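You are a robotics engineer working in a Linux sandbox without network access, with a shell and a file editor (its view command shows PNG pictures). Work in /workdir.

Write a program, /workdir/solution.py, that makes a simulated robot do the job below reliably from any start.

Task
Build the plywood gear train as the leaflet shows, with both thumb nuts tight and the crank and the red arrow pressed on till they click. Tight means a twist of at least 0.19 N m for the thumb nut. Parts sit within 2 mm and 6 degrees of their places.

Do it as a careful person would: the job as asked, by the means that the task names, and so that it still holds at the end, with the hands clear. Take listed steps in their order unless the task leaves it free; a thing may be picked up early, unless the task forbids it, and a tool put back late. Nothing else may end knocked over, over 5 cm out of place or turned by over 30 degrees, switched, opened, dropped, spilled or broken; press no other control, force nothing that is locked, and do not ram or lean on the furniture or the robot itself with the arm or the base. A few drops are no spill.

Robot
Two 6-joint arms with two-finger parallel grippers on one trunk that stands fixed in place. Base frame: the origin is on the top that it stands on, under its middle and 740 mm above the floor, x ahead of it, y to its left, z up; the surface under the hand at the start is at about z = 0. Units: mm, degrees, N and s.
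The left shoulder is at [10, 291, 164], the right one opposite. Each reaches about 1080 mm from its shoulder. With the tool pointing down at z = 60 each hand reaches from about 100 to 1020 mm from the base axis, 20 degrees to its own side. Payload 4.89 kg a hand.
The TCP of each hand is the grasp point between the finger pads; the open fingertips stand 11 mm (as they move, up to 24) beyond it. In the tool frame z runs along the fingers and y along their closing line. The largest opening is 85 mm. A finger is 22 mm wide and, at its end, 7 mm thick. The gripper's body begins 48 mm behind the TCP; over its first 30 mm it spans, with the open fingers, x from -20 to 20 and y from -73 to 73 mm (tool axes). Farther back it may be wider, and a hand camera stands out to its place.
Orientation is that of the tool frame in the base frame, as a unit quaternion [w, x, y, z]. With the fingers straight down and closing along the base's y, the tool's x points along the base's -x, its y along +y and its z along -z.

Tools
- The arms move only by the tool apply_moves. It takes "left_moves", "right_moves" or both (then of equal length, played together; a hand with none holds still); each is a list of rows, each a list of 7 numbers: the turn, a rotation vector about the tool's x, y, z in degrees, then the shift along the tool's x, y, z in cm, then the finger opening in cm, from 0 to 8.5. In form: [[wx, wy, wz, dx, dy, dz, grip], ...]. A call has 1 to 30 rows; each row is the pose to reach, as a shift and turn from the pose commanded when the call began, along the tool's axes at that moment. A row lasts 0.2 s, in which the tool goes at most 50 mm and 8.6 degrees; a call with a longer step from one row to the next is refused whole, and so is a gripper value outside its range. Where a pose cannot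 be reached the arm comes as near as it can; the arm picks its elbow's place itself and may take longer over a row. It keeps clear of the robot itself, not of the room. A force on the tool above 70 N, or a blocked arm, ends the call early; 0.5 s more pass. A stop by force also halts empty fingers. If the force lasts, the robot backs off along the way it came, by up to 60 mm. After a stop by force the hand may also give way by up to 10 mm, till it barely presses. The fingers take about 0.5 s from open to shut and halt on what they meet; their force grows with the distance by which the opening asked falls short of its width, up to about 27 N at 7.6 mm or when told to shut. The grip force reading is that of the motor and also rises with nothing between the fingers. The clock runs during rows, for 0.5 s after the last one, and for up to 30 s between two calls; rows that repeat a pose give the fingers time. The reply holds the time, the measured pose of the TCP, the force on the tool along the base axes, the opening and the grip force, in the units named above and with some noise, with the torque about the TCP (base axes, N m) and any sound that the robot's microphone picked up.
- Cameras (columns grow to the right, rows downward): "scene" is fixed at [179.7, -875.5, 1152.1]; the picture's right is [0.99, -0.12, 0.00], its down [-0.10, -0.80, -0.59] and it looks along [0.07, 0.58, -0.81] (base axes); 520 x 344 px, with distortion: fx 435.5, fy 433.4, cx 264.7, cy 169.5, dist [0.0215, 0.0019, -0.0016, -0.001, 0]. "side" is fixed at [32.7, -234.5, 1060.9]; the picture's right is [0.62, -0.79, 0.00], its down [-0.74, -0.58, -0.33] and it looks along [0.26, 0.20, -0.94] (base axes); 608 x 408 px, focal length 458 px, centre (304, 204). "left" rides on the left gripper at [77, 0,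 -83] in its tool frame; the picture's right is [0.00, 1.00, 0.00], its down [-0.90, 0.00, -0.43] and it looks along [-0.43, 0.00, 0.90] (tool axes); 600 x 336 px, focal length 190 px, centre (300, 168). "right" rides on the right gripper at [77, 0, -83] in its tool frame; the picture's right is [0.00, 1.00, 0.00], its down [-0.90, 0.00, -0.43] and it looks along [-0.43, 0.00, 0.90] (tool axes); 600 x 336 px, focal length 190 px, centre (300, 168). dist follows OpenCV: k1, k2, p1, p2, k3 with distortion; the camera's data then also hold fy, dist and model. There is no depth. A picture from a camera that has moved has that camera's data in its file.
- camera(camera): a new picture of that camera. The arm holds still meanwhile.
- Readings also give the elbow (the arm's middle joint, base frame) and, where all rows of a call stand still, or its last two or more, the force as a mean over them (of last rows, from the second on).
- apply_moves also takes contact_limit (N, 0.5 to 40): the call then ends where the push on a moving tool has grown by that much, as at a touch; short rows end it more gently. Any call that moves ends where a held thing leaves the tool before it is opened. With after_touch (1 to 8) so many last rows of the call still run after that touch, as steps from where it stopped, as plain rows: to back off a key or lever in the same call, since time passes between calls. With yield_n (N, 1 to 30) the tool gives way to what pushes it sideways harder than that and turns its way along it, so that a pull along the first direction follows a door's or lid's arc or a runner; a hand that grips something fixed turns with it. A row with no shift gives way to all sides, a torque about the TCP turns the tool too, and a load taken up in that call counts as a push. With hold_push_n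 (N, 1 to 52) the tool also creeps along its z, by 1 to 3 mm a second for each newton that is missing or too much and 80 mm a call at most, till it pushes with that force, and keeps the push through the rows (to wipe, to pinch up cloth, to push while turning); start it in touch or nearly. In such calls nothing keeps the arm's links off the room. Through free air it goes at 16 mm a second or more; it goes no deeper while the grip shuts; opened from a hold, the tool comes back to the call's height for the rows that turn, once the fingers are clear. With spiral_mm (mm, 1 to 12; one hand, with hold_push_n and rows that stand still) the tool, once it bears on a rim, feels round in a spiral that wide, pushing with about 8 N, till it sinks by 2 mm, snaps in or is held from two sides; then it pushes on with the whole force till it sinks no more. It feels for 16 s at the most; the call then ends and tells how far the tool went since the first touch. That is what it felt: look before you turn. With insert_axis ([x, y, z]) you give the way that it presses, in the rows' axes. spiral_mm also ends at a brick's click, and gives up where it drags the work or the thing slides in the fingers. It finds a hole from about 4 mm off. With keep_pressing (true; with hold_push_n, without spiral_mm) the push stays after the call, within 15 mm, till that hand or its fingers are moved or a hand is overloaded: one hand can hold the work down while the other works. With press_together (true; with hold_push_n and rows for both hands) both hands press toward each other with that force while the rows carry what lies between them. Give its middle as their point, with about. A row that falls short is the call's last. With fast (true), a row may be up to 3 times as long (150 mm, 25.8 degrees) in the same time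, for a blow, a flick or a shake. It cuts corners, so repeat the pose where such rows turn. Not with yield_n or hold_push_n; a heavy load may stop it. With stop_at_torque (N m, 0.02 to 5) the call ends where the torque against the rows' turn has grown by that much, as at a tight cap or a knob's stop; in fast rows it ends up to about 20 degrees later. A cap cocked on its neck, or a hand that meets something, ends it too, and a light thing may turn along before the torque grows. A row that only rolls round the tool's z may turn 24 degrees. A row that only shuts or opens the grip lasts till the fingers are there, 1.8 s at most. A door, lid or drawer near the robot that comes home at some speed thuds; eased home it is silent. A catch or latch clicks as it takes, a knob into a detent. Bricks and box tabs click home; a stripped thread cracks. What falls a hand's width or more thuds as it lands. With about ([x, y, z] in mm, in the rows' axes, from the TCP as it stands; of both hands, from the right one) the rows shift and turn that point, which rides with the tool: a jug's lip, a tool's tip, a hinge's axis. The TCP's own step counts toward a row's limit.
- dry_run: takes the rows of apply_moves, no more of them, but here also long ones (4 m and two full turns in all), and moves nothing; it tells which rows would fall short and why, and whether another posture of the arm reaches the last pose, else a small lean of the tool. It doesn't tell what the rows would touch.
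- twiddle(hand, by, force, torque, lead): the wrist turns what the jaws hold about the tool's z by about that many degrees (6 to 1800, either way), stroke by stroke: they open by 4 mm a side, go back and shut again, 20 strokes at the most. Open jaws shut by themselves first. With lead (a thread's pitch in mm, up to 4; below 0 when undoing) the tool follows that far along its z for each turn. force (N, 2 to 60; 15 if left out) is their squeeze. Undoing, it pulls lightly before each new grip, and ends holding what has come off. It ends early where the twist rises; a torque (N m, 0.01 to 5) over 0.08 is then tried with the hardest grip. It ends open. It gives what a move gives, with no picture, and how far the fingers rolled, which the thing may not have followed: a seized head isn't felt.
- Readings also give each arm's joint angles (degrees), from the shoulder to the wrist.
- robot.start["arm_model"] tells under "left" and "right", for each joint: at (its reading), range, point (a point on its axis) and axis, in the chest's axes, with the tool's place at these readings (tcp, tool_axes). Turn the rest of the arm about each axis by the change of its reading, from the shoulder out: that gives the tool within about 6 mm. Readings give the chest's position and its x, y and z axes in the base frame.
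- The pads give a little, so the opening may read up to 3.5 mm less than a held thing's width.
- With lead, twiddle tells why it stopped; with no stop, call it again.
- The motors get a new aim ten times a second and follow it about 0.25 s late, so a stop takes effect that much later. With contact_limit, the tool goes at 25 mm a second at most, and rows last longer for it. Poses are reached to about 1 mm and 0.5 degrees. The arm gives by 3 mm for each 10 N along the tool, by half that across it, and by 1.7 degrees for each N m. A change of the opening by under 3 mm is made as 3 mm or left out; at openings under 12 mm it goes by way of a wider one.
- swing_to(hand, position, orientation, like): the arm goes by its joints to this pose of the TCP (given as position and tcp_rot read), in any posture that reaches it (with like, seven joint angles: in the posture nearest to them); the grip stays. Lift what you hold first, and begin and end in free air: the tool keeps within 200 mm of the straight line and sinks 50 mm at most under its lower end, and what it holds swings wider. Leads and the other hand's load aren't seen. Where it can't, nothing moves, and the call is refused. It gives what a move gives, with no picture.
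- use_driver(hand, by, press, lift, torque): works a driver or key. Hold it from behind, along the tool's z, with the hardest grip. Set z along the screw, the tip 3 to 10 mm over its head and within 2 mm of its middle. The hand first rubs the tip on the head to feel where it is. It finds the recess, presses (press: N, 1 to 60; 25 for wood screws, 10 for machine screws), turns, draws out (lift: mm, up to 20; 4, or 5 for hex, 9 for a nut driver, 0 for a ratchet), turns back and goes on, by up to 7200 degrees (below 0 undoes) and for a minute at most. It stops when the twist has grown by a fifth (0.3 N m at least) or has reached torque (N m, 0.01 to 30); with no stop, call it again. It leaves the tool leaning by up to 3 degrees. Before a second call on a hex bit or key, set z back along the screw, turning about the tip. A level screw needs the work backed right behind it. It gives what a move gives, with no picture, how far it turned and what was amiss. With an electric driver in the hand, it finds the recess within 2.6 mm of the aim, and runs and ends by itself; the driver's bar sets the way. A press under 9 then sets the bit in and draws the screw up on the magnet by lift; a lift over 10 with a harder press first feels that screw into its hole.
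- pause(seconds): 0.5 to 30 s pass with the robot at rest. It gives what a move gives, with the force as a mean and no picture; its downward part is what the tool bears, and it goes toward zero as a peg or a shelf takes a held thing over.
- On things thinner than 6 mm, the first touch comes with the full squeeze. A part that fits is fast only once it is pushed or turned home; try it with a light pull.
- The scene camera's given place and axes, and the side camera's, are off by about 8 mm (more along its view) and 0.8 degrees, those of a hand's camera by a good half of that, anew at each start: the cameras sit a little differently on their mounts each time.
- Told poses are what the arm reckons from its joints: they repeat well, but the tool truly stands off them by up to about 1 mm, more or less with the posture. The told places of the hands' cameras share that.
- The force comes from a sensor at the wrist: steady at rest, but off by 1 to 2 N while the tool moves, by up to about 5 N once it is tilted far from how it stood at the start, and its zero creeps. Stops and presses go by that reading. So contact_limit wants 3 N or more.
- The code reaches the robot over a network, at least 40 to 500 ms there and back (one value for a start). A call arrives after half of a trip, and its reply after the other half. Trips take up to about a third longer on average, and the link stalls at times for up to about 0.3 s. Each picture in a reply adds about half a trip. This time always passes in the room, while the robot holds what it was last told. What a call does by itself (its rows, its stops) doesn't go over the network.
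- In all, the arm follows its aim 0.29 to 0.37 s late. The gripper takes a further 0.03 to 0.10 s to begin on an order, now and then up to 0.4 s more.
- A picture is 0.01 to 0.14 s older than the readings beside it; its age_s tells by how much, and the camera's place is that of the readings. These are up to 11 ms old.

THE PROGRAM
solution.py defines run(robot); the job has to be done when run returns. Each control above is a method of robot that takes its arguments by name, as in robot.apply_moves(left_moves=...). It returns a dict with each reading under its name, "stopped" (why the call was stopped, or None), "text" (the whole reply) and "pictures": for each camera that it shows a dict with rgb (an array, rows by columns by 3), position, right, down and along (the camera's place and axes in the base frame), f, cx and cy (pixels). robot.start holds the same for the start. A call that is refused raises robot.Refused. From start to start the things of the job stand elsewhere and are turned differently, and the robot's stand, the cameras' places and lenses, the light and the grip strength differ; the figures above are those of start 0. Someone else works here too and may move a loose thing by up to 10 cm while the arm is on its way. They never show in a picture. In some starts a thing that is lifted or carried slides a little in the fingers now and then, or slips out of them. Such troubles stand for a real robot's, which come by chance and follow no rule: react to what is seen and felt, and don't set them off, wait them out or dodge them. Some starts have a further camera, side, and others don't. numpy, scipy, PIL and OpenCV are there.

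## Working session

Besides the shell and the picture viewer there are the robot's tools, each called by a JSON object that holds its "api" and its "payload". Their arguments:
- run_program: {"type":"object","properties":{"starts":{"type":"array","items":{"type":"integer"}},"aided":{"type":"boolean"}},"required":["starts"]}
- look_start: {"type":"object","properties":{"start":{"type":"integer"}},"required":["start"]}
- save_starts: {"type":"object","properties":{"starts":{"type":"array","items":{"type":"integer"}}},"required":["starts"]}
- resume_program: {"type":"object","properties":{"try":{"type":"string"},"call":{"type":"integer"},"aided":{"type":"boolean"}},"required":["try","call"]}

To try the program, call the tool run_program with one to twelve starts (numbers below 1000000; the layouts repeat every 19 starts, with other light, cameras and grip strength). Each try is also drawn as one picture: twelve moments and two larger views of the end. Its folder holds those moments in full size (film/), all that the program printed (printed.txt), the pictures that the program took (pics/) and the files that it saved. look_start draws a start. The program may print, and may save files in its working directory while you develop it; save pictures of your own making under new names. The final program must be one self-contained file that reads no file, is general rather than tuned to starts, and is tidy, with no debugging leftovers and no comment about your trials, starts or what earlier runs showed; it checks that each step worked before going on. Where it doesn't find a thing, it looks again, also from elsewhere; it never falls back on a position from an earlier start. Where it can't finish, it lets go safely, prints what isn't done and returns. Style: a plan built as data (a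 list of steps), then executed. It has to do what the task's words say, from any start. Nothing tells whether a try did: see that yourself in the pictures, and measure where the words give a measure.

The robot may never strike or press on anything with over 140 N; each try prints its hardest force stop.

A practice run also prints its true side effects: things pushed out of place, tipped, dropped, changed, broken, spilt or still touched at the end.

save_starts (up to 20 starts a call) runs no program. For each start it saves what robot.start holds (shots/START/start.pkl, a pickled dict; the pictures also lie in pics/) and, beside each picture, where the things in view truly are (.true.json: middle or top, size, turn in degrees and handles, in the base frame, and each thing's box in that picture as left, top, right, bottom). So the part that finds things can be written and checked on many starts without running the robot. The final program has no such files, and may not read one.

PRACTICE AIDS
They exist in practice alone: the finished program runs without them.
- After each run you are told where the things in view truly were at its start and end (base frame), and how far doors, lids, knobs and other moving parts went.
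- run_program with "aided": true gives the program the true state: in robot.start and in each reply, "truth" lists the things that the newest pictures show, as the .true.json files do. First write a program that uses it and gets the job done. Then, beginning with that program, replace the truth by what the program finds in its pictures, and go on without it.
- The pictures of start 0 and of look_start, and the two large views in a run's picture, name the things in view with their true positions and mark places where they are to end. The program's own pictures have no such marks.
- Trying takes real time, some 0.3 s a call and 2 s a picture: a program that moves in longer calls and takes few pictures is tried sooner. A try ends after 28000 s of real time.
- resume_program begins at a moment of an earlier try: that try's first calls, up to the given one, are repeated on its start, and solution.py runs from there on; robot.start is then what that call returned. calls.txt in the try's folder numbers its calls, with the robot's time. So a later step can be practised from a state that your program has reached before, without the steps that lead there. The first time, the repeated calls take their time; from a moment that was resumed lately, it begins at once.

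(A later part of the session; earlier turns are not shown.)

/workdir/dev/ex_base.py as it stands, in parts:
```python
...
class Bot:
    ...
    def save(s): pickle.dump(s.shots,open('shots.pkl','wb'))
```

View /workdir/v/end318.png

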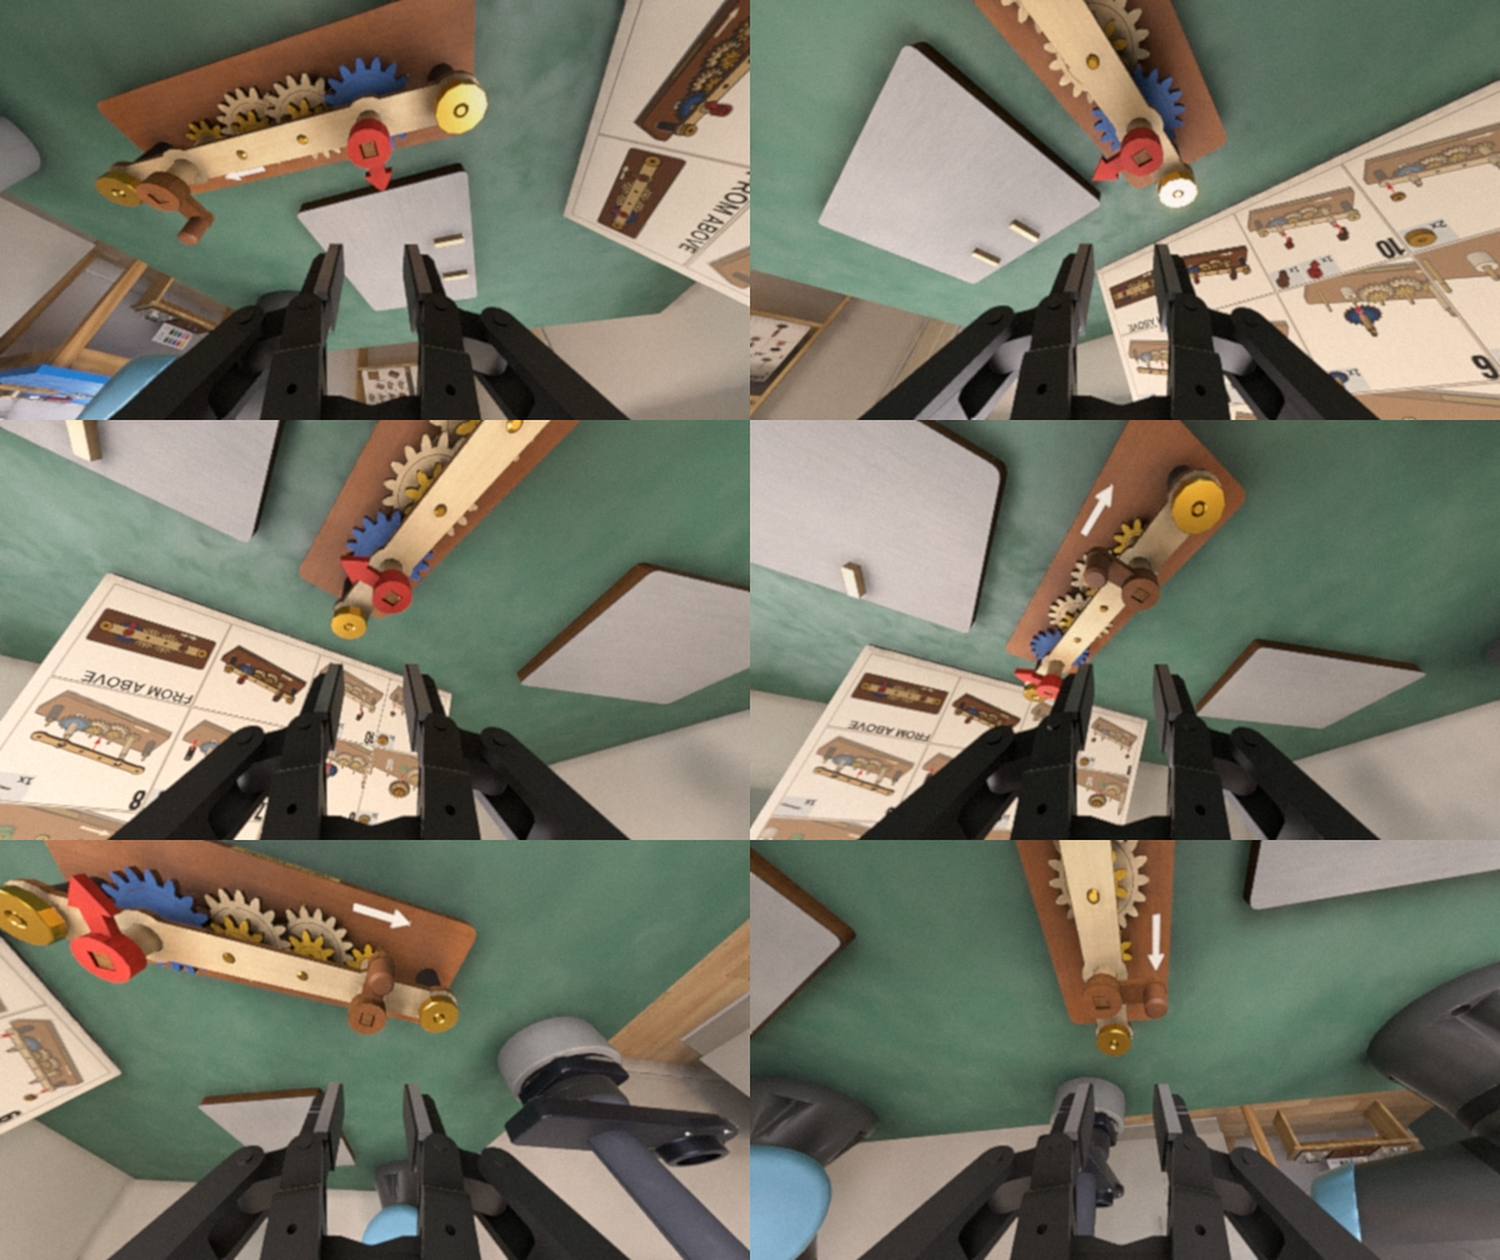

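```bash
cd /workdir && cat dev/rv.py | head -40; sed -n 835,932p solution.py; sed -n 2144,2477p solution.py
```

```text
# reload the views of a run
exec(open('/workdir/dev/data.py').read())
ALLKINDS={k.name:k for k in(BASE,LEAFLET,GEAR_BOARD,BRIDGE_BOARD,*KIT)}
class Stub:
    class Refused(Exception): pass
    def __init__(s,n): s.start=pickle.load(open(f'/workdir/shots/{n%19}/start.pkl','rb'))
class Run:
    def __init__(s,name):
        s.name=name; s.dir='/workdir/runs/'+name; s.d=pickle.load(open(s.dir+'/spy.pkl','rb')); s.meta={m['n']:m for m in s.d['views']}; s.stub=Stub(int(name.split('start')[1]))
        s.files=sorted(f for f in glob.glob(s.dir+'/pics/*.png') if ('left' in f or 'right' in f) and not os.path.basename(f).startswith('000'))
        s.files.sort(key=lambda f:int(os.path.basename(f).split('_')[0])); s.files=dict(zip(s.meta,s.files[-len(s.meta):]))
    def bench(s,n):
        st=s.meta[n]['state']; b=Builder(s.stub)
        b.things=[Thing(ALLKINDS[k],np.array(p)) for k,p in st['things']]; b.base=b.things[0] if b.things else None; b.left=st['left']; b.walls=room_walls(b.left,734 if b.things[1].pose[0,3]>472 else 685) if b.things else []
        b.fitted={PLAN[i]:b.things[j] for i,j in st['fitted'].items()}
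        for a,d in zip(b.arms,st['arms']):
            a.mount,a.cast,a.home,a.grip,a.hold,a.pose,a.opening=d['mount'],d['cast'],d['home'],d['grip'],d['hold'],d['pose'],d['opening']; a.aim=a.pose; a.load=None if d['load'] is None else b.things[d['load']]
        return b
    def view(s,n,b=None):
        m=s.meta[n]; c=s.bench(n); arm=c.arms[m['cam']=='right']; cam=m['tool']@CAMERA_MOUNT
        p=dict(rgb=cv2.imread(s.files[n])[...,::-1].copy(),right=cam[:3,0],down=cam[:3,1],along=cam[:3,2],position=cam[:3,3],f=m['f'],cx=m['centre'][0]+.5,cy=m['centre'][1]+.5)
        v=View(p,arm,c.other(arm)); v.n=n; v.truth=m['truth']; v.tag=m['tag']; v.b=c
        if b: v.arm=b.arms[m['cam']=='right']
        return v
    def near(s,v,kind,place):
        return min((t for t in v.b.things if t.kind is kind),key=lambda t:norm(t.middle[:2]-place[:2]))
def zoom(v,centre,items=(),k=6,size=240,stretch=False):
    u=v.project(np.array(centre,float)[None])[0]; M=np.array([[k,0,size/2-k*u[0]],[0,k,size/2-k*u[1]]],float)
    im=cv2.warpAffine(v.rgb[...,::-1].copy(),M,(size,size),flags=cv2.INTER_CUBIC)
    if stretch: im=cv2.normalize(im,None,0,255,cv2.NORM_MINMAX)
    for kind,p in items:
        pts,_,off,tr=v.compare(kind,p,[],1)
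        if len(pts):
            for q,w in zip(v.project(pts),tr): cv2.circle(im,tuple(np.round(M@[*q,1]).astype(int).tolist()),1,(255,0,255) if w>.2 else (255,255,0),-1)
    return im
        off = chroma - np.float32(self.arm.cast) - pale
        off -= np.clip(off @ (deep - pale) / norm(deep - pale) ** 2, 0, 1)[..., None] * (deep - pale)
        agreement = 1 / (1 + ((off ** 2).sum(2) / spread ** 2) ** 2)
        if colour in ("white", "grey", "wood", "brass", "yellow"):
            agreement = np.maximum(agreement, ramp(light, 215, 238) * (0.9 if colour in ("white", "wood") else 0.6))
        if colour in ("white", "black"):
            window = 1 + 2 * round(32 * self.f / max(self.camera[2, 3], 130))
            contrast = light / (cv2.medianBlur(light.astype("u1"), window) + 1.0)
            among_colours = ramp(cv2.blur(agreement, (window, window)), 0.6, 0.4)
            dark = np.maximum(ramp(contrast, 0.9, 0.65), among_colours * ramp(contrast, 1.6, 1.25))
            agreement *= ramp(contrast, 0.95, 1.2) if colour == "white" else dark
        return agreement.astype("f4")

    @functools.lru_cache(maxsize=6)
    def edge_maps(self):
        """For eight directions, stacked: how clear an edge of that direction is near each pixel."""
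        *slopes, faint = self.gradients()
        gx, gy = (slope / faint.astype("f4") for slope in slopes)
        xx, xy, yy = (gx * gx).sum(2), (gx * gy).sum(2), (gy * gy).sum(2)
        maps = []
        for c, s, _ in (np.float32(toward(22.5 * k)) for k in range(8)):
            across = np.maximum(xx * s * s - 2 * xy * c * s + yy * c * c, 0)
            clarity = across / (across + 1) * (across / (xx + yy + 1e-6)) ** 3
            maps.append(np.maximum(clarity, 1.2 * cv2.GaussianBlur(clarity, (0, 0), 2)).astype("f2"))
        return np.array(maps)

    def open_pixels(self, solids):
        """Where in the picture the table is hidden neither by the robot nor by the solids."""
        pixels = np.dstack(np.meshgrid(*(np.arange(1.5, size, 4) for size in self.size)))
        seen = self.sees(self.ground(pixels, 0).reshape(-1, 3), solids).reshape(pixels.shape[:2])
        return cv2.resize(seen.astype("f4"), tuple(self.size))

    def nearest_edges(self, pixels, normals, width):
        """How far along each normal the picture's nearest matching edge lies, and how clear it is."""
        steps = np.arange(-round(5 * width + 2), round(5 * width + 2) + 1) / 2
        lines = pixels[:, None] + steps[:, None] * normals[:, None]
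        *slopes, faint = self.gradients()
        faint = sample(faint, pixels[:, None]) + 1e-3
        gx, gy = (sample(slope, lines, cv2.INTER_CUBIC) / faint for slope in slopes)
        across = ((gx * normals[:, :1, None] + gy * normals[:, 1:, None]) ** 2).sum(2)
        strength = np.sqrt(across)
        peaks = (strength[:, 1:-1] >= strength[:, :-2]) & (strength[:, 1:-1] >= strength[:, 2:])
        clarity = strength / (strength + 1) * (across / ((gx ** 2 + gy ** 2).sum(2) + 1e-6)) ** 2
        clarity = clarity[:, 1:-1] * peaks
        best, rows = (clarity * np.exp(-0.5 * (steps[1:-1] / width) ** 2)).argmax(1), np.arange(len(pixels))
        a, b, c = (strength[rows, best + k] for k in range(3))
        finer = 0.25 * (a - c) / np.minimum(a - 2 * b + c, -1e-6) * peaks[rows, best]
        return steps[best + 1] + finer, clarity[rows, best]

    def compare(self, kind, pose, solids, width):
        """The kind's seen edge points, how their places in the picture change as they move, their
        offsets from the picture's edges, and the trust in these."""
        camera = self.camera
        eye = apply(inverse(pose), camera[:3, 3])
        points, along, lengths = (column[0] for column in kind.shape.outline(eye[None]))
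        seen = lengths > 0
        for solid in kind.shape.solids:
            seen &= ~solid.hides(eye, points, -0.7)
        points, along = apply(pose, points[seen]), along[seen] @ pose[:3, :3].T
        seen = self.sees(points, solids)
        if not seen.any():
            return np.zeros((0, 3)), np.zeros((0, 3)), np.zeros(0), np.zeros(0)
        points, along = points[seen], along[seen]
        local = apply(inverse(camera), points)
        pixels = self.pixels(local)
        normals = unit(self.project(points + 0.1 * along) - pixels)[:, ::-1] * (1, -1)
        offsets, clarity = self.nearest_edges(pixels, normals, width)
        pulls = np.column_stack([normals, -(normals * local[:, :2]).sum(1) / local[:, 2]]) * self.f / local[:, 2:]
        return points, pulls @ camera[:3, :3].T, offsets, clarity / (1 + (offsets / (0.6 * width)) ** 2)


def leverage(axes, points, pulls):
    """How shifts along and turns about the axes move the points in the picture."""
    points, pulls = apply(inverse(axes), points), pulls @ axes[:3, :3]
    return np.hstack([pulls, np.radians(np.cross(points, pulls))])


def near(solids, place, reach):
    return [solid for solid in solids if solid.distance(place) < reach]


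def fit(kind, start, views, solids=(), spread=FREE, widths=(3, 2, 1.5, 1, 1), axes=None):
    """Moves a pose till the kind's edges lie on the pictures'. Returns it with the share that do."""
    middle = apply(start, kind.middle)
    axes = shift(middle) if axes is None else axes
    solids = near(solids, middle, kind.radius + 90)
    stiffness = np.diag(1 / np.square(spread))
    change, pose = np.zeros(6), start
    for width in widths:
        points, pulls, offsets, trust = map(np.concatenate, zip(*(view.compare(kind, pose, solids, width)
                                                                  for view in views)))
        if len(trust) < 10:
            return start, 0.0
        rows = leverage(shift(axes[:3, :3] @ change[:3]) @ axes, points, pulls)
        change += np.linalg.solve(rows.T * trust @ rows + stiffness, rows.T @ (trust * offsets) - stiffness @ change)
        pose = axes @ nudge(change) @ inverse(axes) @ start
    return rigid(pose), float(trust.mean())

class Builder(Handler):
    """Fits parts on the base."""

    def __init__(self, robot):
        super().__init__(robot)
        self.done = set()
        self.tries = collections.Counter()

    def gear_on(self, axle):
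        return next(part for step, part in self.fitted.items() if step.x == axle and step.kind in GEARS)

    def seat(self, step, driven=True):
        """Where the step's part belongs, turned to suit the gear that drives it."""
        spin = 0.0
        if driven and step.driver is not None:
            spin = yaw_of(self.gear_on(step.driver).pose) - yaw_of(self.base.pose)
            spin = -wrap(spin, 36) / RATIO if step.kind in GEARS else wrap(spin, 90)
        return self.base.pose @ flat(step.x, 0, step.z, spin)

    def over(self, arm, step, twin, z):
        """The tool's pose with the load over its seat at that height."""
        return shift(0, 0, z - step.z) @ self.seat(step) @ twin @ inverse(arm.hold)

    @staticmethod
    def height(kind, pose):
        """How high the underside of an upright part is."""
        return apply(pose, kind.middle)[2] - kind.middle[2]

    def read_shaft(self, gear):
        """Finds how a fitted gear and its square are turned."""
        views = self.look_round(self.nearest_arm(gear.middle), apply(gear.pose, (gear.kind.height - 8) * Z))
        self.check_base(views)
        self.refit_spin(gear, views, np.arange(-0.5, 0.5, 0.25) * TOOTH[gear.kind])
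        gear.pose = read_square(gear, views, self.solids(gear))

    def refit_spin(self, gear, views, spins=(0,)):
        """Fits how a part on its axle is turned, starting from each of the spins. Returns whether it is seen."""
        fits = [fit(gear.kind, gear.pose @ turn(spin * Z), views, self.solids(gear), (0.3, 0.3, 0.3, 0.01, 0.01, 5))
                for spin in spins]
        pose, support = max(fits, key=lambda result: result[1])
        if support > FAIR_FIT:
            gear.pose = gear.pose @ turn(wrap(yaw_of(pose) - yaw_of(gear.pose)) * Z)
        return support > FAIR_FIT

    def line_up(self, arm, step):
        """Sees how the load, the base and the driving gear stand."""
        view = self.picture(arm)
        if self.see_load(view) < 0.15:
            raise Trouble(f"the {step.kind.name} has turned in the fingers")
        self.check_base([view])
        if step.driver is not None:
            self.refit_spin(self.gear_on(step.driver), [view])

    def bring_over(self, arm, step, twin):
        """Brings the load to just above its pin."""
        self.carry(arm, self.over(arm, step, twin, step.z), HOVER - step.z)
        self.line_up(arm, step)
        self.feel(arm, self.over(arm, step, twin, step.entry + 7), 4, self.over(arm, step, twin, HOVER - 3))
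        self.line_up(arm, step)

    def lower(self, arm, step, tool):
        """Slides the load down from that pose of the tool. It feels for the pin where the load bears
        on a rim, and turns a gear a little where it stands on teeth."""
        rest, wiggles, spirals = step.z + step.proud, [0, *WIGGLES], 3
        while True:
            way = max(0, self.height(step.kind, tool @ arm.hold) - rest + 1)
            self.feel(arm, backed(tool, -way, True), TOUCH + 2, tool)
            above = self.height(step.kind, arm.pose @ arm.hold) - rest
            if above < 1.8:
                return
            if step.kind in GEARS and step.driver is not None and 3.5 < above < 8.5 and len(wiggles) > 1:
                self.feel(arm, backed(arm.aim, 2, True), TOUCH)
                tool = about((arm.aim @ arm.hold)[:3, 3], (wiggles[1] - wiggles.pop(0)) * Z) @ arm.aim
            elif spirals:
                self.play(arm, [arm.aim] * 3, hold_push_n=8, spiral_mm=4, insert_axis=(-arm.pose[2, :3]).tolist())
                tool, spirals = arm.aim, spirals - 1
            elif above < min(6, step.entry - rest - 4):
                return
            else:
                raise Trouble(f"the {step.kind.name} does not go down")

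    def straighten(self, arm, step, twin):
        """Turns the load on its pin to lie as the leaflet shows. The gear that drives it turns along."""
        pose, gear = arm.aim @ arm.hold, self.gear_on(step.driver)
        spin = wrap(yaw_of(self.seat(step, False) @ twin) - yaw_of(pose))
        start = backed(arm.aim, 0.3, True)
        for beyond in (*step.rocking, 0):
            self.feel(arm, about(pose[:3, 3], (spin + beyond) * Z) @ start, TOUCH)
        gear.pose = gear.pose @ turn(spin * (-RATIO if step.kind in GEARS else 1) * Z)

    def find_on_pin(self, step, part, views, least=FAIR_FIT):
        """Finds a part on its pin. Returns how far above its seat it is, or None if it is not seen there."""
        if not views:
            return None
        self.refit_base(views[-1])
        kind, seat, upright = part.kind, self.seat(step), levelled(part.pose)
        starts = [shift(apply(seat, kind.middle + above * Z) - apply(upright, kind.middle)) @ upright
                  for above in np.arange(0, min(step.entry - step.z, 26), 3.2)]
        pose, support = best_fit(kind, starts, views, self.solids(part), ON_PIN)
        above = self.height(kind, pose) - step.z
        if support < least or above < -2.2 or norm((apply(pose, kind.middle) - apply(seat, kind.middle))[:2]) > 2:
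            return None
        part.pose = pose
        return above

    def look_at_pin(self, step):
        target = apply(self.seat(step), step.kind.middle)
        return self.look_round(self.nearest_arm(target), target, max(130, 1.6 * step.kind.radius))

    def slide_on(self, arm, step, twin):
        """Puts the load on its pin, lets go and sees that it is down; if need be, from all sides."""
        part = arm.load
        self.lower(arm, step, self.over(arm, step, twin, step.entry + 4))
        if step.driver is not None:
            self.straighten(arm, step, twin)
        self.release(arm)
        above = self.find_on_pin(step, part, [self.picture(arm)], GOOD_FIT if step.kind in GEARS else FAIR_FIT)
        self.rise(arm)
        if above is None or above > step.proud + DOWN:
            above = self.find_on_pin(step, part, self.look_at_pin(step))
        if above is None or above > step.proud + DOWN:
            raise Trouble(f"the {step.kind.name} is not down on its seat")
        self.fitted[step] = part

    def locate(self, step):
        """The part for the step and pictures that show it. It may have been left or have fallen on its pin."""
        kind, seat = step.kind, self.seat(step)
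        over = [part for part in self.loose(kind) if norm((part.pose - seat)[:2, 3]) < 8]
        views = self.look_at_pin(step) if over or self.missing(kind) else []
        if views:
            self.check_base(views)
            rest = [thing for thing in self.things if thing not in over]
            pose, sure = Search(views, rest, rest).hanging(kind, self.seat(step), step.entry)
            if sure > HANGING:
                part = Thing(kind, pose)
                if kind in TOOTH:
                    part.pose = read_square(part, views, self.solids(*over))
                self.things = [*rest, part]
                return part, views
        part = min(self.hunt(kind), key=lambda thing: norm(thing.middle - seat[:3, 3]))
        return part, self.study(part)

    def put_on(self, step):
        """Brings a part to its seat, by way of the table where one grasp won't do. Returns the arm that did."""
        for count in range(6):
            part, views = self.locate(step)
            part.unclear &= count == 0
            seat = self.seat(step)
            move = self.take(part, seat, views)
            if move.direct:
                twin = inverse(seat) @ move.goal
                self.bring_over(move.arm, step, twin)
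                self.snaps = 0
                self.slide_on(move.arm, step, twin)
                return move.arm
            self.set_down(move.arm, move.goal)
        raise Trouble(f"the {step.kind.name} can't be taken the right way")

    def stand_over(self, first, place, opening, sweep=0):
        """Brings a hand upright above the place, with room to roll by that sweep; the first one if it can.
        Returns the arm and its tool's pose at the place."""
        solids = self.solids(*self.fitted.values())
        for least, arm in itertools.product((8, -KNUCKLE_SLACK), (first, self.other(first))):
            self.park(self.other(arm))
            for swing in sorted(range(-180, 180, 15), key=abs):
                tool = pointing_down(place, arm.facing + swing)
                rolled = tool @ np.array([turn(roll * Z) for roll in range(0, sweep + 1, 15)])
                gaps = self.gaps(arm, rolled, opening, solids)
                if gaps[0] > 8 and gaps.min() > least:
                    self.set_grip(arm, opening)
                    if self.go(arm, backed(tool, 45, True)):
                        return arm, tool
        raise Trouble("neither hand has room over the base")

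    def twiddle(self, arm, **arguments):
        """Turns a nut stroke by stroke. Returns whether it got as tight as asked."""
        reply = self.call("twiddle", hand=arm.name, **arguments)
        arm.aim, arm.grip = arm.pose, arm.opening
        return "torque asked for" in reply["text"]

    def screw_down(self, arm, step):
        """Runs the nut down its thread till it is tight. One that jams on the way is turned back a little."""
        nut, width = self.fitted[step], NUT.handles[0].width
        reach = (tip_reach(width) + 3) * Z
        arm, tool = self.stand_over(arm, apply(self.seat(step), reach), width + 13, 180)
        views = [self.picture(arm)]
        self.check_base(views)
        self.find_on_pin(step, nut, views)
        tool[:3, 3] = apply(self.seat(step), reach)
        if self.feel(arm, backed(tool, self.height(NUT, nut.pose) - step.z, True), TOUCH):
            raise Trouble("the fingers do not go round the thumb nut")
        for _ in range(7):
            left = arm.pose[2, 3] - tool[2, 3]
            tight = self.twiddle(arm, by=float(np.clip(360 * left / THREAD, 360, 1440)), torque=TIGHT,
                                 lead=THREAD if left > 0 else 0.05)
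            if arm.opening < width - 3:
                del self.fitted[step]
                raise Trouble("the thumb nut is not between the fingers")
            if tight:
                seen = self.find_on_pin(step, nut, [self.picture(arm)])
                if (arm.pose[2, 3] - tool[2, 3] if seen is None else seen) < DOWN:
                    return self.rise(arm)
                self.twiddle(arm, by=-180, lead=-THREAD)
                self.set_grip(arm, width + 13)
        raise Trouble("the thumb nut does not get tight")

    def press_home(self, arm, step):
        """Presses the hub with the shut fingertips till it clicks."""
        if not self.snaps:
            arm, tool = self.stand_over(arm, apply(self.seat(step), (ARROW.height + tip_reach(0)) * Z), 0)
            self.feel(arm, backed(tool, -2, True), TOUCH)
            if not self.snaps and abs(arm.pose[2, 3] - tool[2, 3] - step.proud) > 3:
                del self.fitted[step]
                raise Trouble(f"the fingertips do not meet the {step.kind.name} where it should be")
            for push in PUSHES:
                if not self.snaps:
                    self.play(arm, [arm.aim] * 8, hold_push_n=push)
            self.rise(arm)
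        if not self.snaps:
            raise Trouble(f"the {step.kind.name} does not click")
        self.true_up()

    def true_up(self):
        """Sees to it that the arrow and the crank point as the leaflet shows. Either may turn the other."""
        pointers = [step for step in self.fitted if step.fasten is Builder.press_home]
        for _ in range(4):
            if not sum(map(self.point, pointers)):
                return
        raise Trouble("the arrow and the crank do not point the same way")

    def point(self, step):
        """Looks where a part on a square points, and turns it if it is off. Returns whether it was."""
        part, views = self.fitted[step], self.look_at_pin(step)
        self.check_base(views)
        part.pose = seat = self.seat(step, False)
        if not self.refit_spin(part, views, range(-180, 180, 10)):
            raise Trouble(f"the {step.kind.name} is not to be seen on its square")
        if abs(wrap(yaw_of(part.pose) - yaw_of(seat))) < ASKEW:
            return False
        for arm in self.arms_by_distance(part.middle):
            move = self.direct_move(arm, part, seat)
            if move and self.seize(part, move, views):
                self.straighten(arm, step, np.eye(4))
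                self.release(arm)
                self.rise(arm)
                break
        return True

    def find_fault(self, step):
        """A part may not go on because an earlier one stands too high. Looks at those that can still be lifted;
        the step of such a one counts as not done again. Returns whether there is one."""
        if step in self.fitted or any(map(self.on_base, self.loose(step.kind))):
            return False
        for earlier in reversed(list(self.fitted)):
            if earlier.fasten:
                break
            above = self.find_on_pin(earlier, self.fitted[earlier], self.look_at_pin(earlier))
            if above is not None and above > DOWN:
                print(f"{earlier}: it stands too high")
                del self.fitted[earlier]
                self.done.remove(earlier)
                return True
            if earlier.kind is not SLEEVE:
                break
        return False

    def attempt(self, step, count):
        """Has a try at the step, after that many earlier ones."""
        self.enough, arm = FOUND * 0.9 ** np.clip(count - 1, 0, 5), self.arms[count % 2]
        if self.base_lost:
            self.find_base_again()
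        if count % 3 == 2 and self.find_fault(step):
            return
        if step not in self.fitted:
            if step.fasten is Builder.press_home:
                self.read_shaft(self.gear_on(step.driver))
            arm = self.put_on(step)
        if step.fasten:
            step.fasten(self, arm, step)
        self.done.add(step)

    def carry_out(self, step):
        """Works on a step of the plan till it is done, or till an earlier one turns out not to be."""
        self.failed, self.barred = [], []
        for arm in self.arms:
            arm.caution = CAUTION
        for count in range(self.tries[step], TRIES):
            self.tries[step] += 1
            try:
                return self.attempt(step, count)
            except Trouble as trouble:
                print(f"{step}: {trouble}")
                self.recover()
        raise Trouble(f"{step} went wrong {TRIES} times")


# ----------------------------------------------------------------------------
# The plan, in the leaflet's order.
# ----------------------------------------------------------------------------

SCREWED = {"fasten": Builder.screw_down, "proud": 5.8}
PRESSED = {"fasten": Builder.press_home, "proud": 1.2}
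PLAN = [
    Step(SHORT_SPACER, "on the third axle", AXLES[2], WASHER_TOP, AXLE_TOPS[2]),
    Step(TALL_SPACER, "on the fourth axle", AXLES[3], WASHER_TOP, AXLE_TOPS[3]),
    Step(PINION, "on the first axle", AXLES[0], WASHER_TOP, AXLE_TOPS[0]),
    Step(DOUBLE_GEAR, "on the second axle", AXLES[1], WASHER_TOP, AXLE_TOPS[1], driver=AXLES[0]),
    Step(DOUBLE_GEAR, "on the third axle", AXLES[2], WASHER_TOP + 9, AXLE_TOPS[2], driver=AXLES[1]),
    Step(OUTPUT_GEAR, "on the fourth axle", AXLES[3], WASHER_TOP + 18, AXLE_TOPS[3], driver=AXLES[2]),
    Step(SLEEVE, "on the first post", POSTS[0], PLATE_TOP, POST_TOP),
    Step(SLEEVE, "on the second post", POSTS[1], PLATE_TOP, POST_TOP),
    Step(BRIDGE, "on the sleeves", 0, BRIDGE_SEAT, SQUARE_TOP),
    Step(NUT, "tight on the first post", POSTS[0], NUT_SEAT, POST_TOP, **SCREWED),
    Step(NUT, "tight on the second post", POSTS[1], NUT_SEAT, POST_TOP, **SCREWED),
    Step(ARROW, "pressed on the output gear", AXLES[3], SHOULDER, SQUARE_TOP, driver=AXLES[3], **PRESSED,
         rocking=(6.5, -6.5)),
    Step(CRANK, "pressed on the drive pinion", AXLES[0], SHOULDER, SQUARE_TOP, driver=AXLES[0], **PRESSED),
]


def run(robot):
    builder, to_do = Builder(robot), PLAN
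    try:
        builder.survey()
        while to_do:
            builder.carry_out(to_do[0])
            to_do = [step for step in PLAN if step not in builder.done]
        print("The gear train is built.")
    except Trouble as trouble:
        print(f"Stopped, because {trouble}. Not done: {'; '.join(map(str, to_do))}.")
    builder.recover()
    for arm in builder.arms:
        with contextlib.suppress(Trouble):
            builder.park(arm)
```

```bash
cd /workdir && cat runs/041_start318/pics/655_right.json; ls runs/041_start336/pics | grep png | tr '\n' ' '; grep -n twiddle runs/041_start336/calls.txt | head -20
```

```text
{"position": [282.2, -107.5, 198.0], "right": [-0.198, -0.9802, 0.0027], "down": [-0.6846, 0.1403, 0.7153], "along": [-0.7015, 0.1397, -0.6988], "f": 189.7, "cx": 300.0, "cy": 168.0, "age_s": 0.035}000_left.png 000_right.png 000_scene.png 000_side.png 007_left.png 009_right.png 014_left.png 018_left.png 022_left.png 027_left.png 032_left.png 036_left.png 039_left.png 043_left.png 046_left.png 050_left.png 055_right.png 059_right.png 063_right.png 068_right.png 073_right.png 077_right.png 080_right.png 084_right.png 087_right.png 091_right.png 096_left.png 101_left.png 109_left.png 113_left.png 117_left.png 122_left.png 126_left.png 134_left.png 138_left.png 142_left.png 147_left.png 150_left.png 153_left.png 156_left.png 161_left.png 169_left.png 173_left.png 177_left.png 181_left.png 186_left.png 194_left.png 197_left.png 202_left.png 207_left.png 211_left.png 219_left.png 222_left.png 227_left.png 232_left.png 235_left.png 238_left.png 241_left.png 246_left.png 253_left.png 256_left.png 262_left.png 267_right.png 272_right.png 279_right.png 282_right.png 287_right.png 291_right.png 295_right.png 303_right.png 306_right.png 310_right.png 314_right.png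 319_right.png 326_right.png 329_right.png 333_right.png 338_right.png 341_right.png 344_right.png 348_right.png 353_right.png 360_right.png 367_right.png 370_right.png 373_right.png 376_right.png 380_right.png 392_right.png 395_right.png 398_right.png 402_right.png 405_right.png 408_right.png 412_left.png 416_left.png 420_left.png 424_left.png 429_left.png 432_left.png 436_left.png 439_left.png 442_left.png 445_left.png 448_left.png 451_left.png 455_right.png 458_right.png 462_right.png 465_right.png 468_right.png 471_right.png 475_left.png 478_left.png 481_left.png 485_left.png 490_right.png 493_right.png 496_right.png 499_right.png 504_right.png 511_right.png 514_right.png 519_right.png 525_left.png 533_left.png 538_right.png 541_right.png 544_right.png 549_left.png 552_left.png 555_left.png 558_left.png 561_left.png 564_left.png 568_right.png 571_right.png 574_right.png 577_right.png 580_right.png 583_right.png 587_left.png 590_left.png 593_left.png 598_left.png 602_right.png 605_right.png 608_right.png 611_right.png 615_right.png 622_right.png 625_right.png 630_right.png 635_right.png 643_right.png 648_left.png 651_left.png 655_left.png 660_right.png 664_right.png 671_right.png 674_right.png 681_right.png 692_left.png 695_left.png 699_left.png 703_left.png 707_left.png 710_left.png 714_right.png 719_right.png 727_right.png 730_right.png 735_right.png 748_left.png 751_left.png 755_left.png 760_left.png 764_left.png 767_left.png 478:478 933.1 s twiddle
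479:479 994.8 s twiddle
480:480 1028.1 s twiddle
583:583 1242.4 s twiddle
584:584 1300.9 s twiddle
585:585 1328.9 s twiddle
```

```bash
cd /workdir && python - <<'E'
from PIL import Image, ImageDraw
import glob,os
d='runs/041_start336/pics/'
fs=[f for f in sorted(glob.glob(d+'*.png')) if 390<=int(os.path.basename(f)[:3])<=520]
print(len(fs))
W,H=400,224
im=Image.new('RGB',(W*5,H*7))
for i,f in enumerate(fs[:35]):
    t=Image.open(f).convert('RGB').resize((W,H),Image.LANCZOS); ImageDraw.Draw(t).text((4,4),os.path.basename(f),fill=(255,255,0))
    im.paste(t,((i%5)*W,(i//5)*H))
im.save('v/nut336.png')
E
sed -n 760,812p solution.py; sed -n 2016,2143p solution.py; sed -n 1351,1393p solution.py
```

```text
36
def ramp(value, low, high):
    return np.clip((value - low) / (high - low), 0, 1)


def sample(image, pixels, mode=cv2.INTER_LINEAR):
    return cv2.remap(image, pixels.astype("f4"), None, mode, borderMode=cv2.BORDER_CONSTANT)


class View:
    """A picture from a hand's camera, with the parts of the robot that may be in it."""

    def __init__(self, picture, arm, other):
        told = frame(picture["right"], picture["down"], picture["along"], picture["position"])
        self.arm = arm
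        self.tool = told @ inverse(CAMERA_MOUNT)
        self.tool[:3, 3] = arm.pose[:3, 3]
        self.fingers = [solid.moved(self.tool) for solid in finger_solids(arm.opening)]
        self.links = np.vstack([arm.balls()[0, :24], other.balls()[0]])
        self.rgb = np.asarray(picture["rgb"])
        self.size = np.array(self.rgb.shape[1::-1])
        self.f, self.centre = picture["f"], np.array([picture["cx"], picture["cy"]]) - 0.5

    @property
    def camera(self):
        return self.tool @ self.arm.mount

    def pixels(self, local):
        """Where points, given in the camera's frame, fall in the picture."""
        return local[..., :2] / np.maximum(local[..., 2:], 1e-3) * self.f + self.centre

    def project(self, points):
        return self.pixels(apply(inverse(self.camera), points))

    def ground(self, pixels, z):
        """Where the rays through the pixels reach that height."""
        camera = self.camera
        rays = np.concatenate([(pixels - self.centre) / self.f, np.ones(pixels.shape[:-1] + (1,))], -1)
        rays = rays @ camera[:3, :3].T
        return camera[:3, 3] + rays * ((z - camera[2, 3]) / np.minimum(rays[..., 2], -1e-3))[..., None]

    def sees(self, points, solids=(), grow=1.5):
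        """Which points are in the picture and hidden neither by the robot nor by the solids."""
        eye, pixels = self.camera[:3, 3], self.project(points)
        seen = ((pixels > 1) & (pixels < self.size - 2)).all(1)
        rays, toward_links = points - eye, self.links[:, :3] - eye
        along = np.clip(unit(rays) @ toward_links.T, 0, np.linalg.norm(rays, axis=1)[:, None])
        closest = (toward_links ** 2).sum(1) - 2 * along * (unit(rays) @ toward_links.T) + along ** 2
        seen &= (closest > self.links[:, 3] ** 2).all(1)
        for solid in self.fingers:
            seen &= ~solid.hides(eye, points, 1.5)
        for solid in solids:
            seen &= ~solid.hides(eye, points, grow)
        return seen
class Handler(Planner):
    """Takes parts, sees how they lie in the hand, and sets them down."""

    def way_in(self, part, move):
        """The pose from which the hand can go straight to the part, or None. Beside the arm's foot,
        the way along the tool's own axis may be in reach where the usual, steeper one is not."""
        arm, tool, solids = move.arm, part.pose @ move.grasp, self.solids(part)
        usual, flatter = backed(tool, APPROACH - 10, self.on_base(part)), tool @ shift(0, 0, -45)
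        if self.in_reach(arm, creeping(arm.aim, usual, tool)):
            return usual
        way = creeping(arm.aim, flatter, tool)
        hand = placed(way, hand_balls(move.opening))
        load = placed(way[:-2] @ inverse(move.grasp), part.kind.balls)
        clear = solid_gaps(hand, solids + part.solids()).min() > SPARE / 2 and solid_gaps(load, solids).min() > 0
        return flatter if clear and not self.on_base(part) and self.in_reach(arm, way) else None

    def seize(self, part, move, views):
        """Brings the hand to the part, with a last look on the way, and shuts it.
        Returns False, with nothing touched, where the hand can't get there."""
        arm, kind, upward = move.arm, part.kind, self.on_base(part)
        self.park(self.other(arm))
        self.set_grip(arm, move.opening)
        self.failed.append(part.pose @ move.grasp)      # till it has worked
        if not self.go(arm, backed(part.pose @ move.grasp, APPROACH, upward)):
            return False
        view, solids = self.picture(arm), self.solids(part)
        pose, support = fit(kind, part.pose, [view], solids, FLAT)
        if support > 0.2 and norm(apply(pose, kind.middle) - part.middle) < 3.5:
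            spread = FLAT if off_level(part.pose) < 4 else FREE
            part.pose, _ = fit(kind, pose, [view, view, *views], solids, spread, (1.5, 1, 1))
        elif len(self.failed) < 3:
            raise Trouble(f"the {kind.name} seems to have moved")
        tool, move.via = part.pose @ move.grasp, self.way_in(part, move)
        if move.via is None:
            self.barred.append(self.failed.pop())
            return False
        self.feel(arm, tool, TOUCH, move.via)
        if norm(arm.pose[:3, 3] - tool[:3, 3]) < 3:
            self.set_grip(arm, 0)
        if arm.grip or not -4.5 < arm.opening - move.width < 2.5:
            self.set_grip(arm, move.opening)
            self.glide(arm, backed(tool, APPROACH, upward), via=move.via)
            raise Trouble(f"the fingers did not close on the {kind.name} as they should")
        self.failed.pop()
        arm.load, arm.origin, arm.span = part, part.pose, move.width
        arm.hold = inverse(arm.pose) @ part.pose
        arm.hold[1, 3] = inverse(move.grasp)[1, 3]
        return True

    def drag(self, part):
        """Draws a part that no grasp fits into the open."""
        for arm, tool, way in itertools.islice(self.drags(part), 6):
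            self.park(self.other(arm))
            self.set_grip(arm, 0)
            if self.go(arm, backed(tool, APPROACH, True)):
                if self.feel(arm, backed(tool, -3, True), 4) and arm.pose[2, 3] < tool[2, 3] + 3:
                    self.play(arm, [arm.aim] * 3 + list(straight(arm.aim, way @ arm.aim, 3)), hold_push_n=TOUCH)
                    part.pose = way @ part.pose
                self.rise(arm)
                return self.set_grip(arm, OPEN / 2)

    def take(self, part, seat, views):
        """Lifts the part by the best grasp that the hand can get to. Returns the move that it belongs to."""
        for _ in range(12):
            move = self.choose_move(part, seat)
            if move is None:
                self.drag(part)
                raise Trouble(f"neither hand could take the {part.kind.name} where it lay")
            if self.seize(part, move, views):
                self.glide(move.arm, backed(part.pose @ move.grasp, APPROACH, self.on_base(part)), via=move.via)
                return move
        raise Trouble(f"there is no clear way to the {part.kind.name}")

    def see_load(self, view):
        """Finds how the load lies in the hand. Returns how well that fits."""
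        arm = view.arm
        kind, expected = arm.load.kind, view.tool @ arm.hold
        axes = view.tool @ shift(apply(arm.hold, kind.middle))
        pose, support = fit(kind, expected, [view], (), IN_HAND, axes=axes)
        axes = axes @ turn(aligning(Z, (apply(arm.hold, kind.middle) - arm.mount[:3, 3]) * (1, 0, 1)))
        slides = [axes @ nudge([across, 0, 0, 0, pitch, 0]) @ inverse(axes) @ expected
                  for across, pitch in itertools.product((0, -3.5, 3.5, -7, 7), (0, -8, 8))]
        slid, better = best_fit(kind, slides, [view], (), SLID, (3, 2, 1.5, 1, 1, 1), axes)
        if better > support + MARGIN:
            pose, support = slid, better
        arm.load.pose, arm.hold = pose, inverse(view.tool) @ pose
        return support

    def release(self, arm):
        part, arm.load = arm.load, None
        part.pose = arm.pose @ arm.hold
        self.set_grip(arm, arm.span + RELEASE)

    def rise(self, arm):
        """Draws the hand straight up, also from a push; where the arm's foot is in the way, along its own axis."""
        if not self.follow(arm, straight(arm.aim, backed(arm.aim, APPROACH, True)), 25):
            self.follow(arm, straight(arm.aim, arm.aim @ shift(0, 0, -45)), 25)

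    def carry(self, arm, tool, above):
        """Brings the load to that far above a pose of the tool."""
        if not self.go(arm, backed(tool, above, True)):
            self.barred.append(tool)
            raise Trouble(f"there is no clear way for the {arm.load.kind.name}")

    def set_down(self, arm, goal):
        self.carry(arm, goal @ inverse(arm.hold), APPROACH)
        self.see_load(self.picture(arm))
        tool = goal @ inverse(arm.hold)
        self.feel(arm, backed(tool, -3, True), 4, backed(tool, APPROACH - 10, True))
        self.release(arm)
        self.rise(arm)

    def recover(self):
        """Gets the hands clear, and puts a load back where it was taken."""
        for arm in self.arms:
            for _ in range(2):
                with contextlib.suppress(Trouble):
                    if arm.load in self.fitted.values():
                        self.release(arm)
                    elif not arm.load and arm.opening > arm.grip + 2:   # the fingers may have shut on a pin
                        self.set_grip(arm, arm.opening + RELEASE)
                    if arm.pose[2, 3] < 160:
                        self.rise(arm)
                    if arm.load:
                        self.set_down(arm, arm.origin)
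                    break


    def route(self, arm, goal):
        """A clear way to the goal, or None."""
        load = placed(arm.hold[None], arm.load.kind.balls)[0] if arm.load else NO_LOAD
        solids = self.solids(arm.load)
        here, there = self.gaps(arm, np.array([arm.pose, goal]), arm.opening, solids, load, moving=True)
        if there < 0:
            return None
        for way in self.routes(arm, goal, load):
            gaps = self.gaps(arm, way, arm.opening, solids, load, moving=True)
            gone, left = (np.linalg.norm(way[:, :3, 3] - pose[:3, 3], axis=1) for pose in (arm.pose, goal))
            needed = np.minimum(15, np.minimum(np.where(gone < 130, here, 15), np.where(left < 130, there, 15)) - 1)
            if (gaps >= needed).all() and gaps[-1] >= 0:
                return way
        return None

    def go(self, arm, goal):
        """Travels to the goal if there is a clear way. Returns whether the hand got there."""
        for _ in range(3):
            way = self.route(arm, goal)
            if way is None:
                break
            if self.follow(arm, way):
                return True
        return False


# ----------------------------------------------------------------------------
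# Finding the things on the table and keeping track of them.
# ----------------------------------------------------------------------------

KIT = (BRIDGE, OUTPUT_GEAR, DOUBLE_GEAR, DOUBLE_GEAR, PINION, ARROW, CRANK,
       NUT, NUT, SLEEVE, SLEEVE, SHORT_SPACER, TALL_SPACER)
FOUND = 0.3         # how sure a find has to be at the first try,
FAINT = 0.2         # how sure where there is no better one on the whole table,
LIKELY = 0.5        # and how sure to need no second look
STILL_THERE = 0.33  # the share of the base's edges that has to be where it is expected
FAIR_FIT = 0.24     # the share of a part's edges that has to fit for it to be seen,
GOOD_FIT = 0.38     # the share that leaves no doubt of its pose,
MARGIN = 0.07       # and how many more have to fit for another pose than the one expected
CLOSE = 190.0       # how far the camera is from a thing that it studies
LEANS = (0, 10, -10, 20, -20, 30, -30)
STEEP_LAST = (-20, -10, 0, 10, 20, 30)
```

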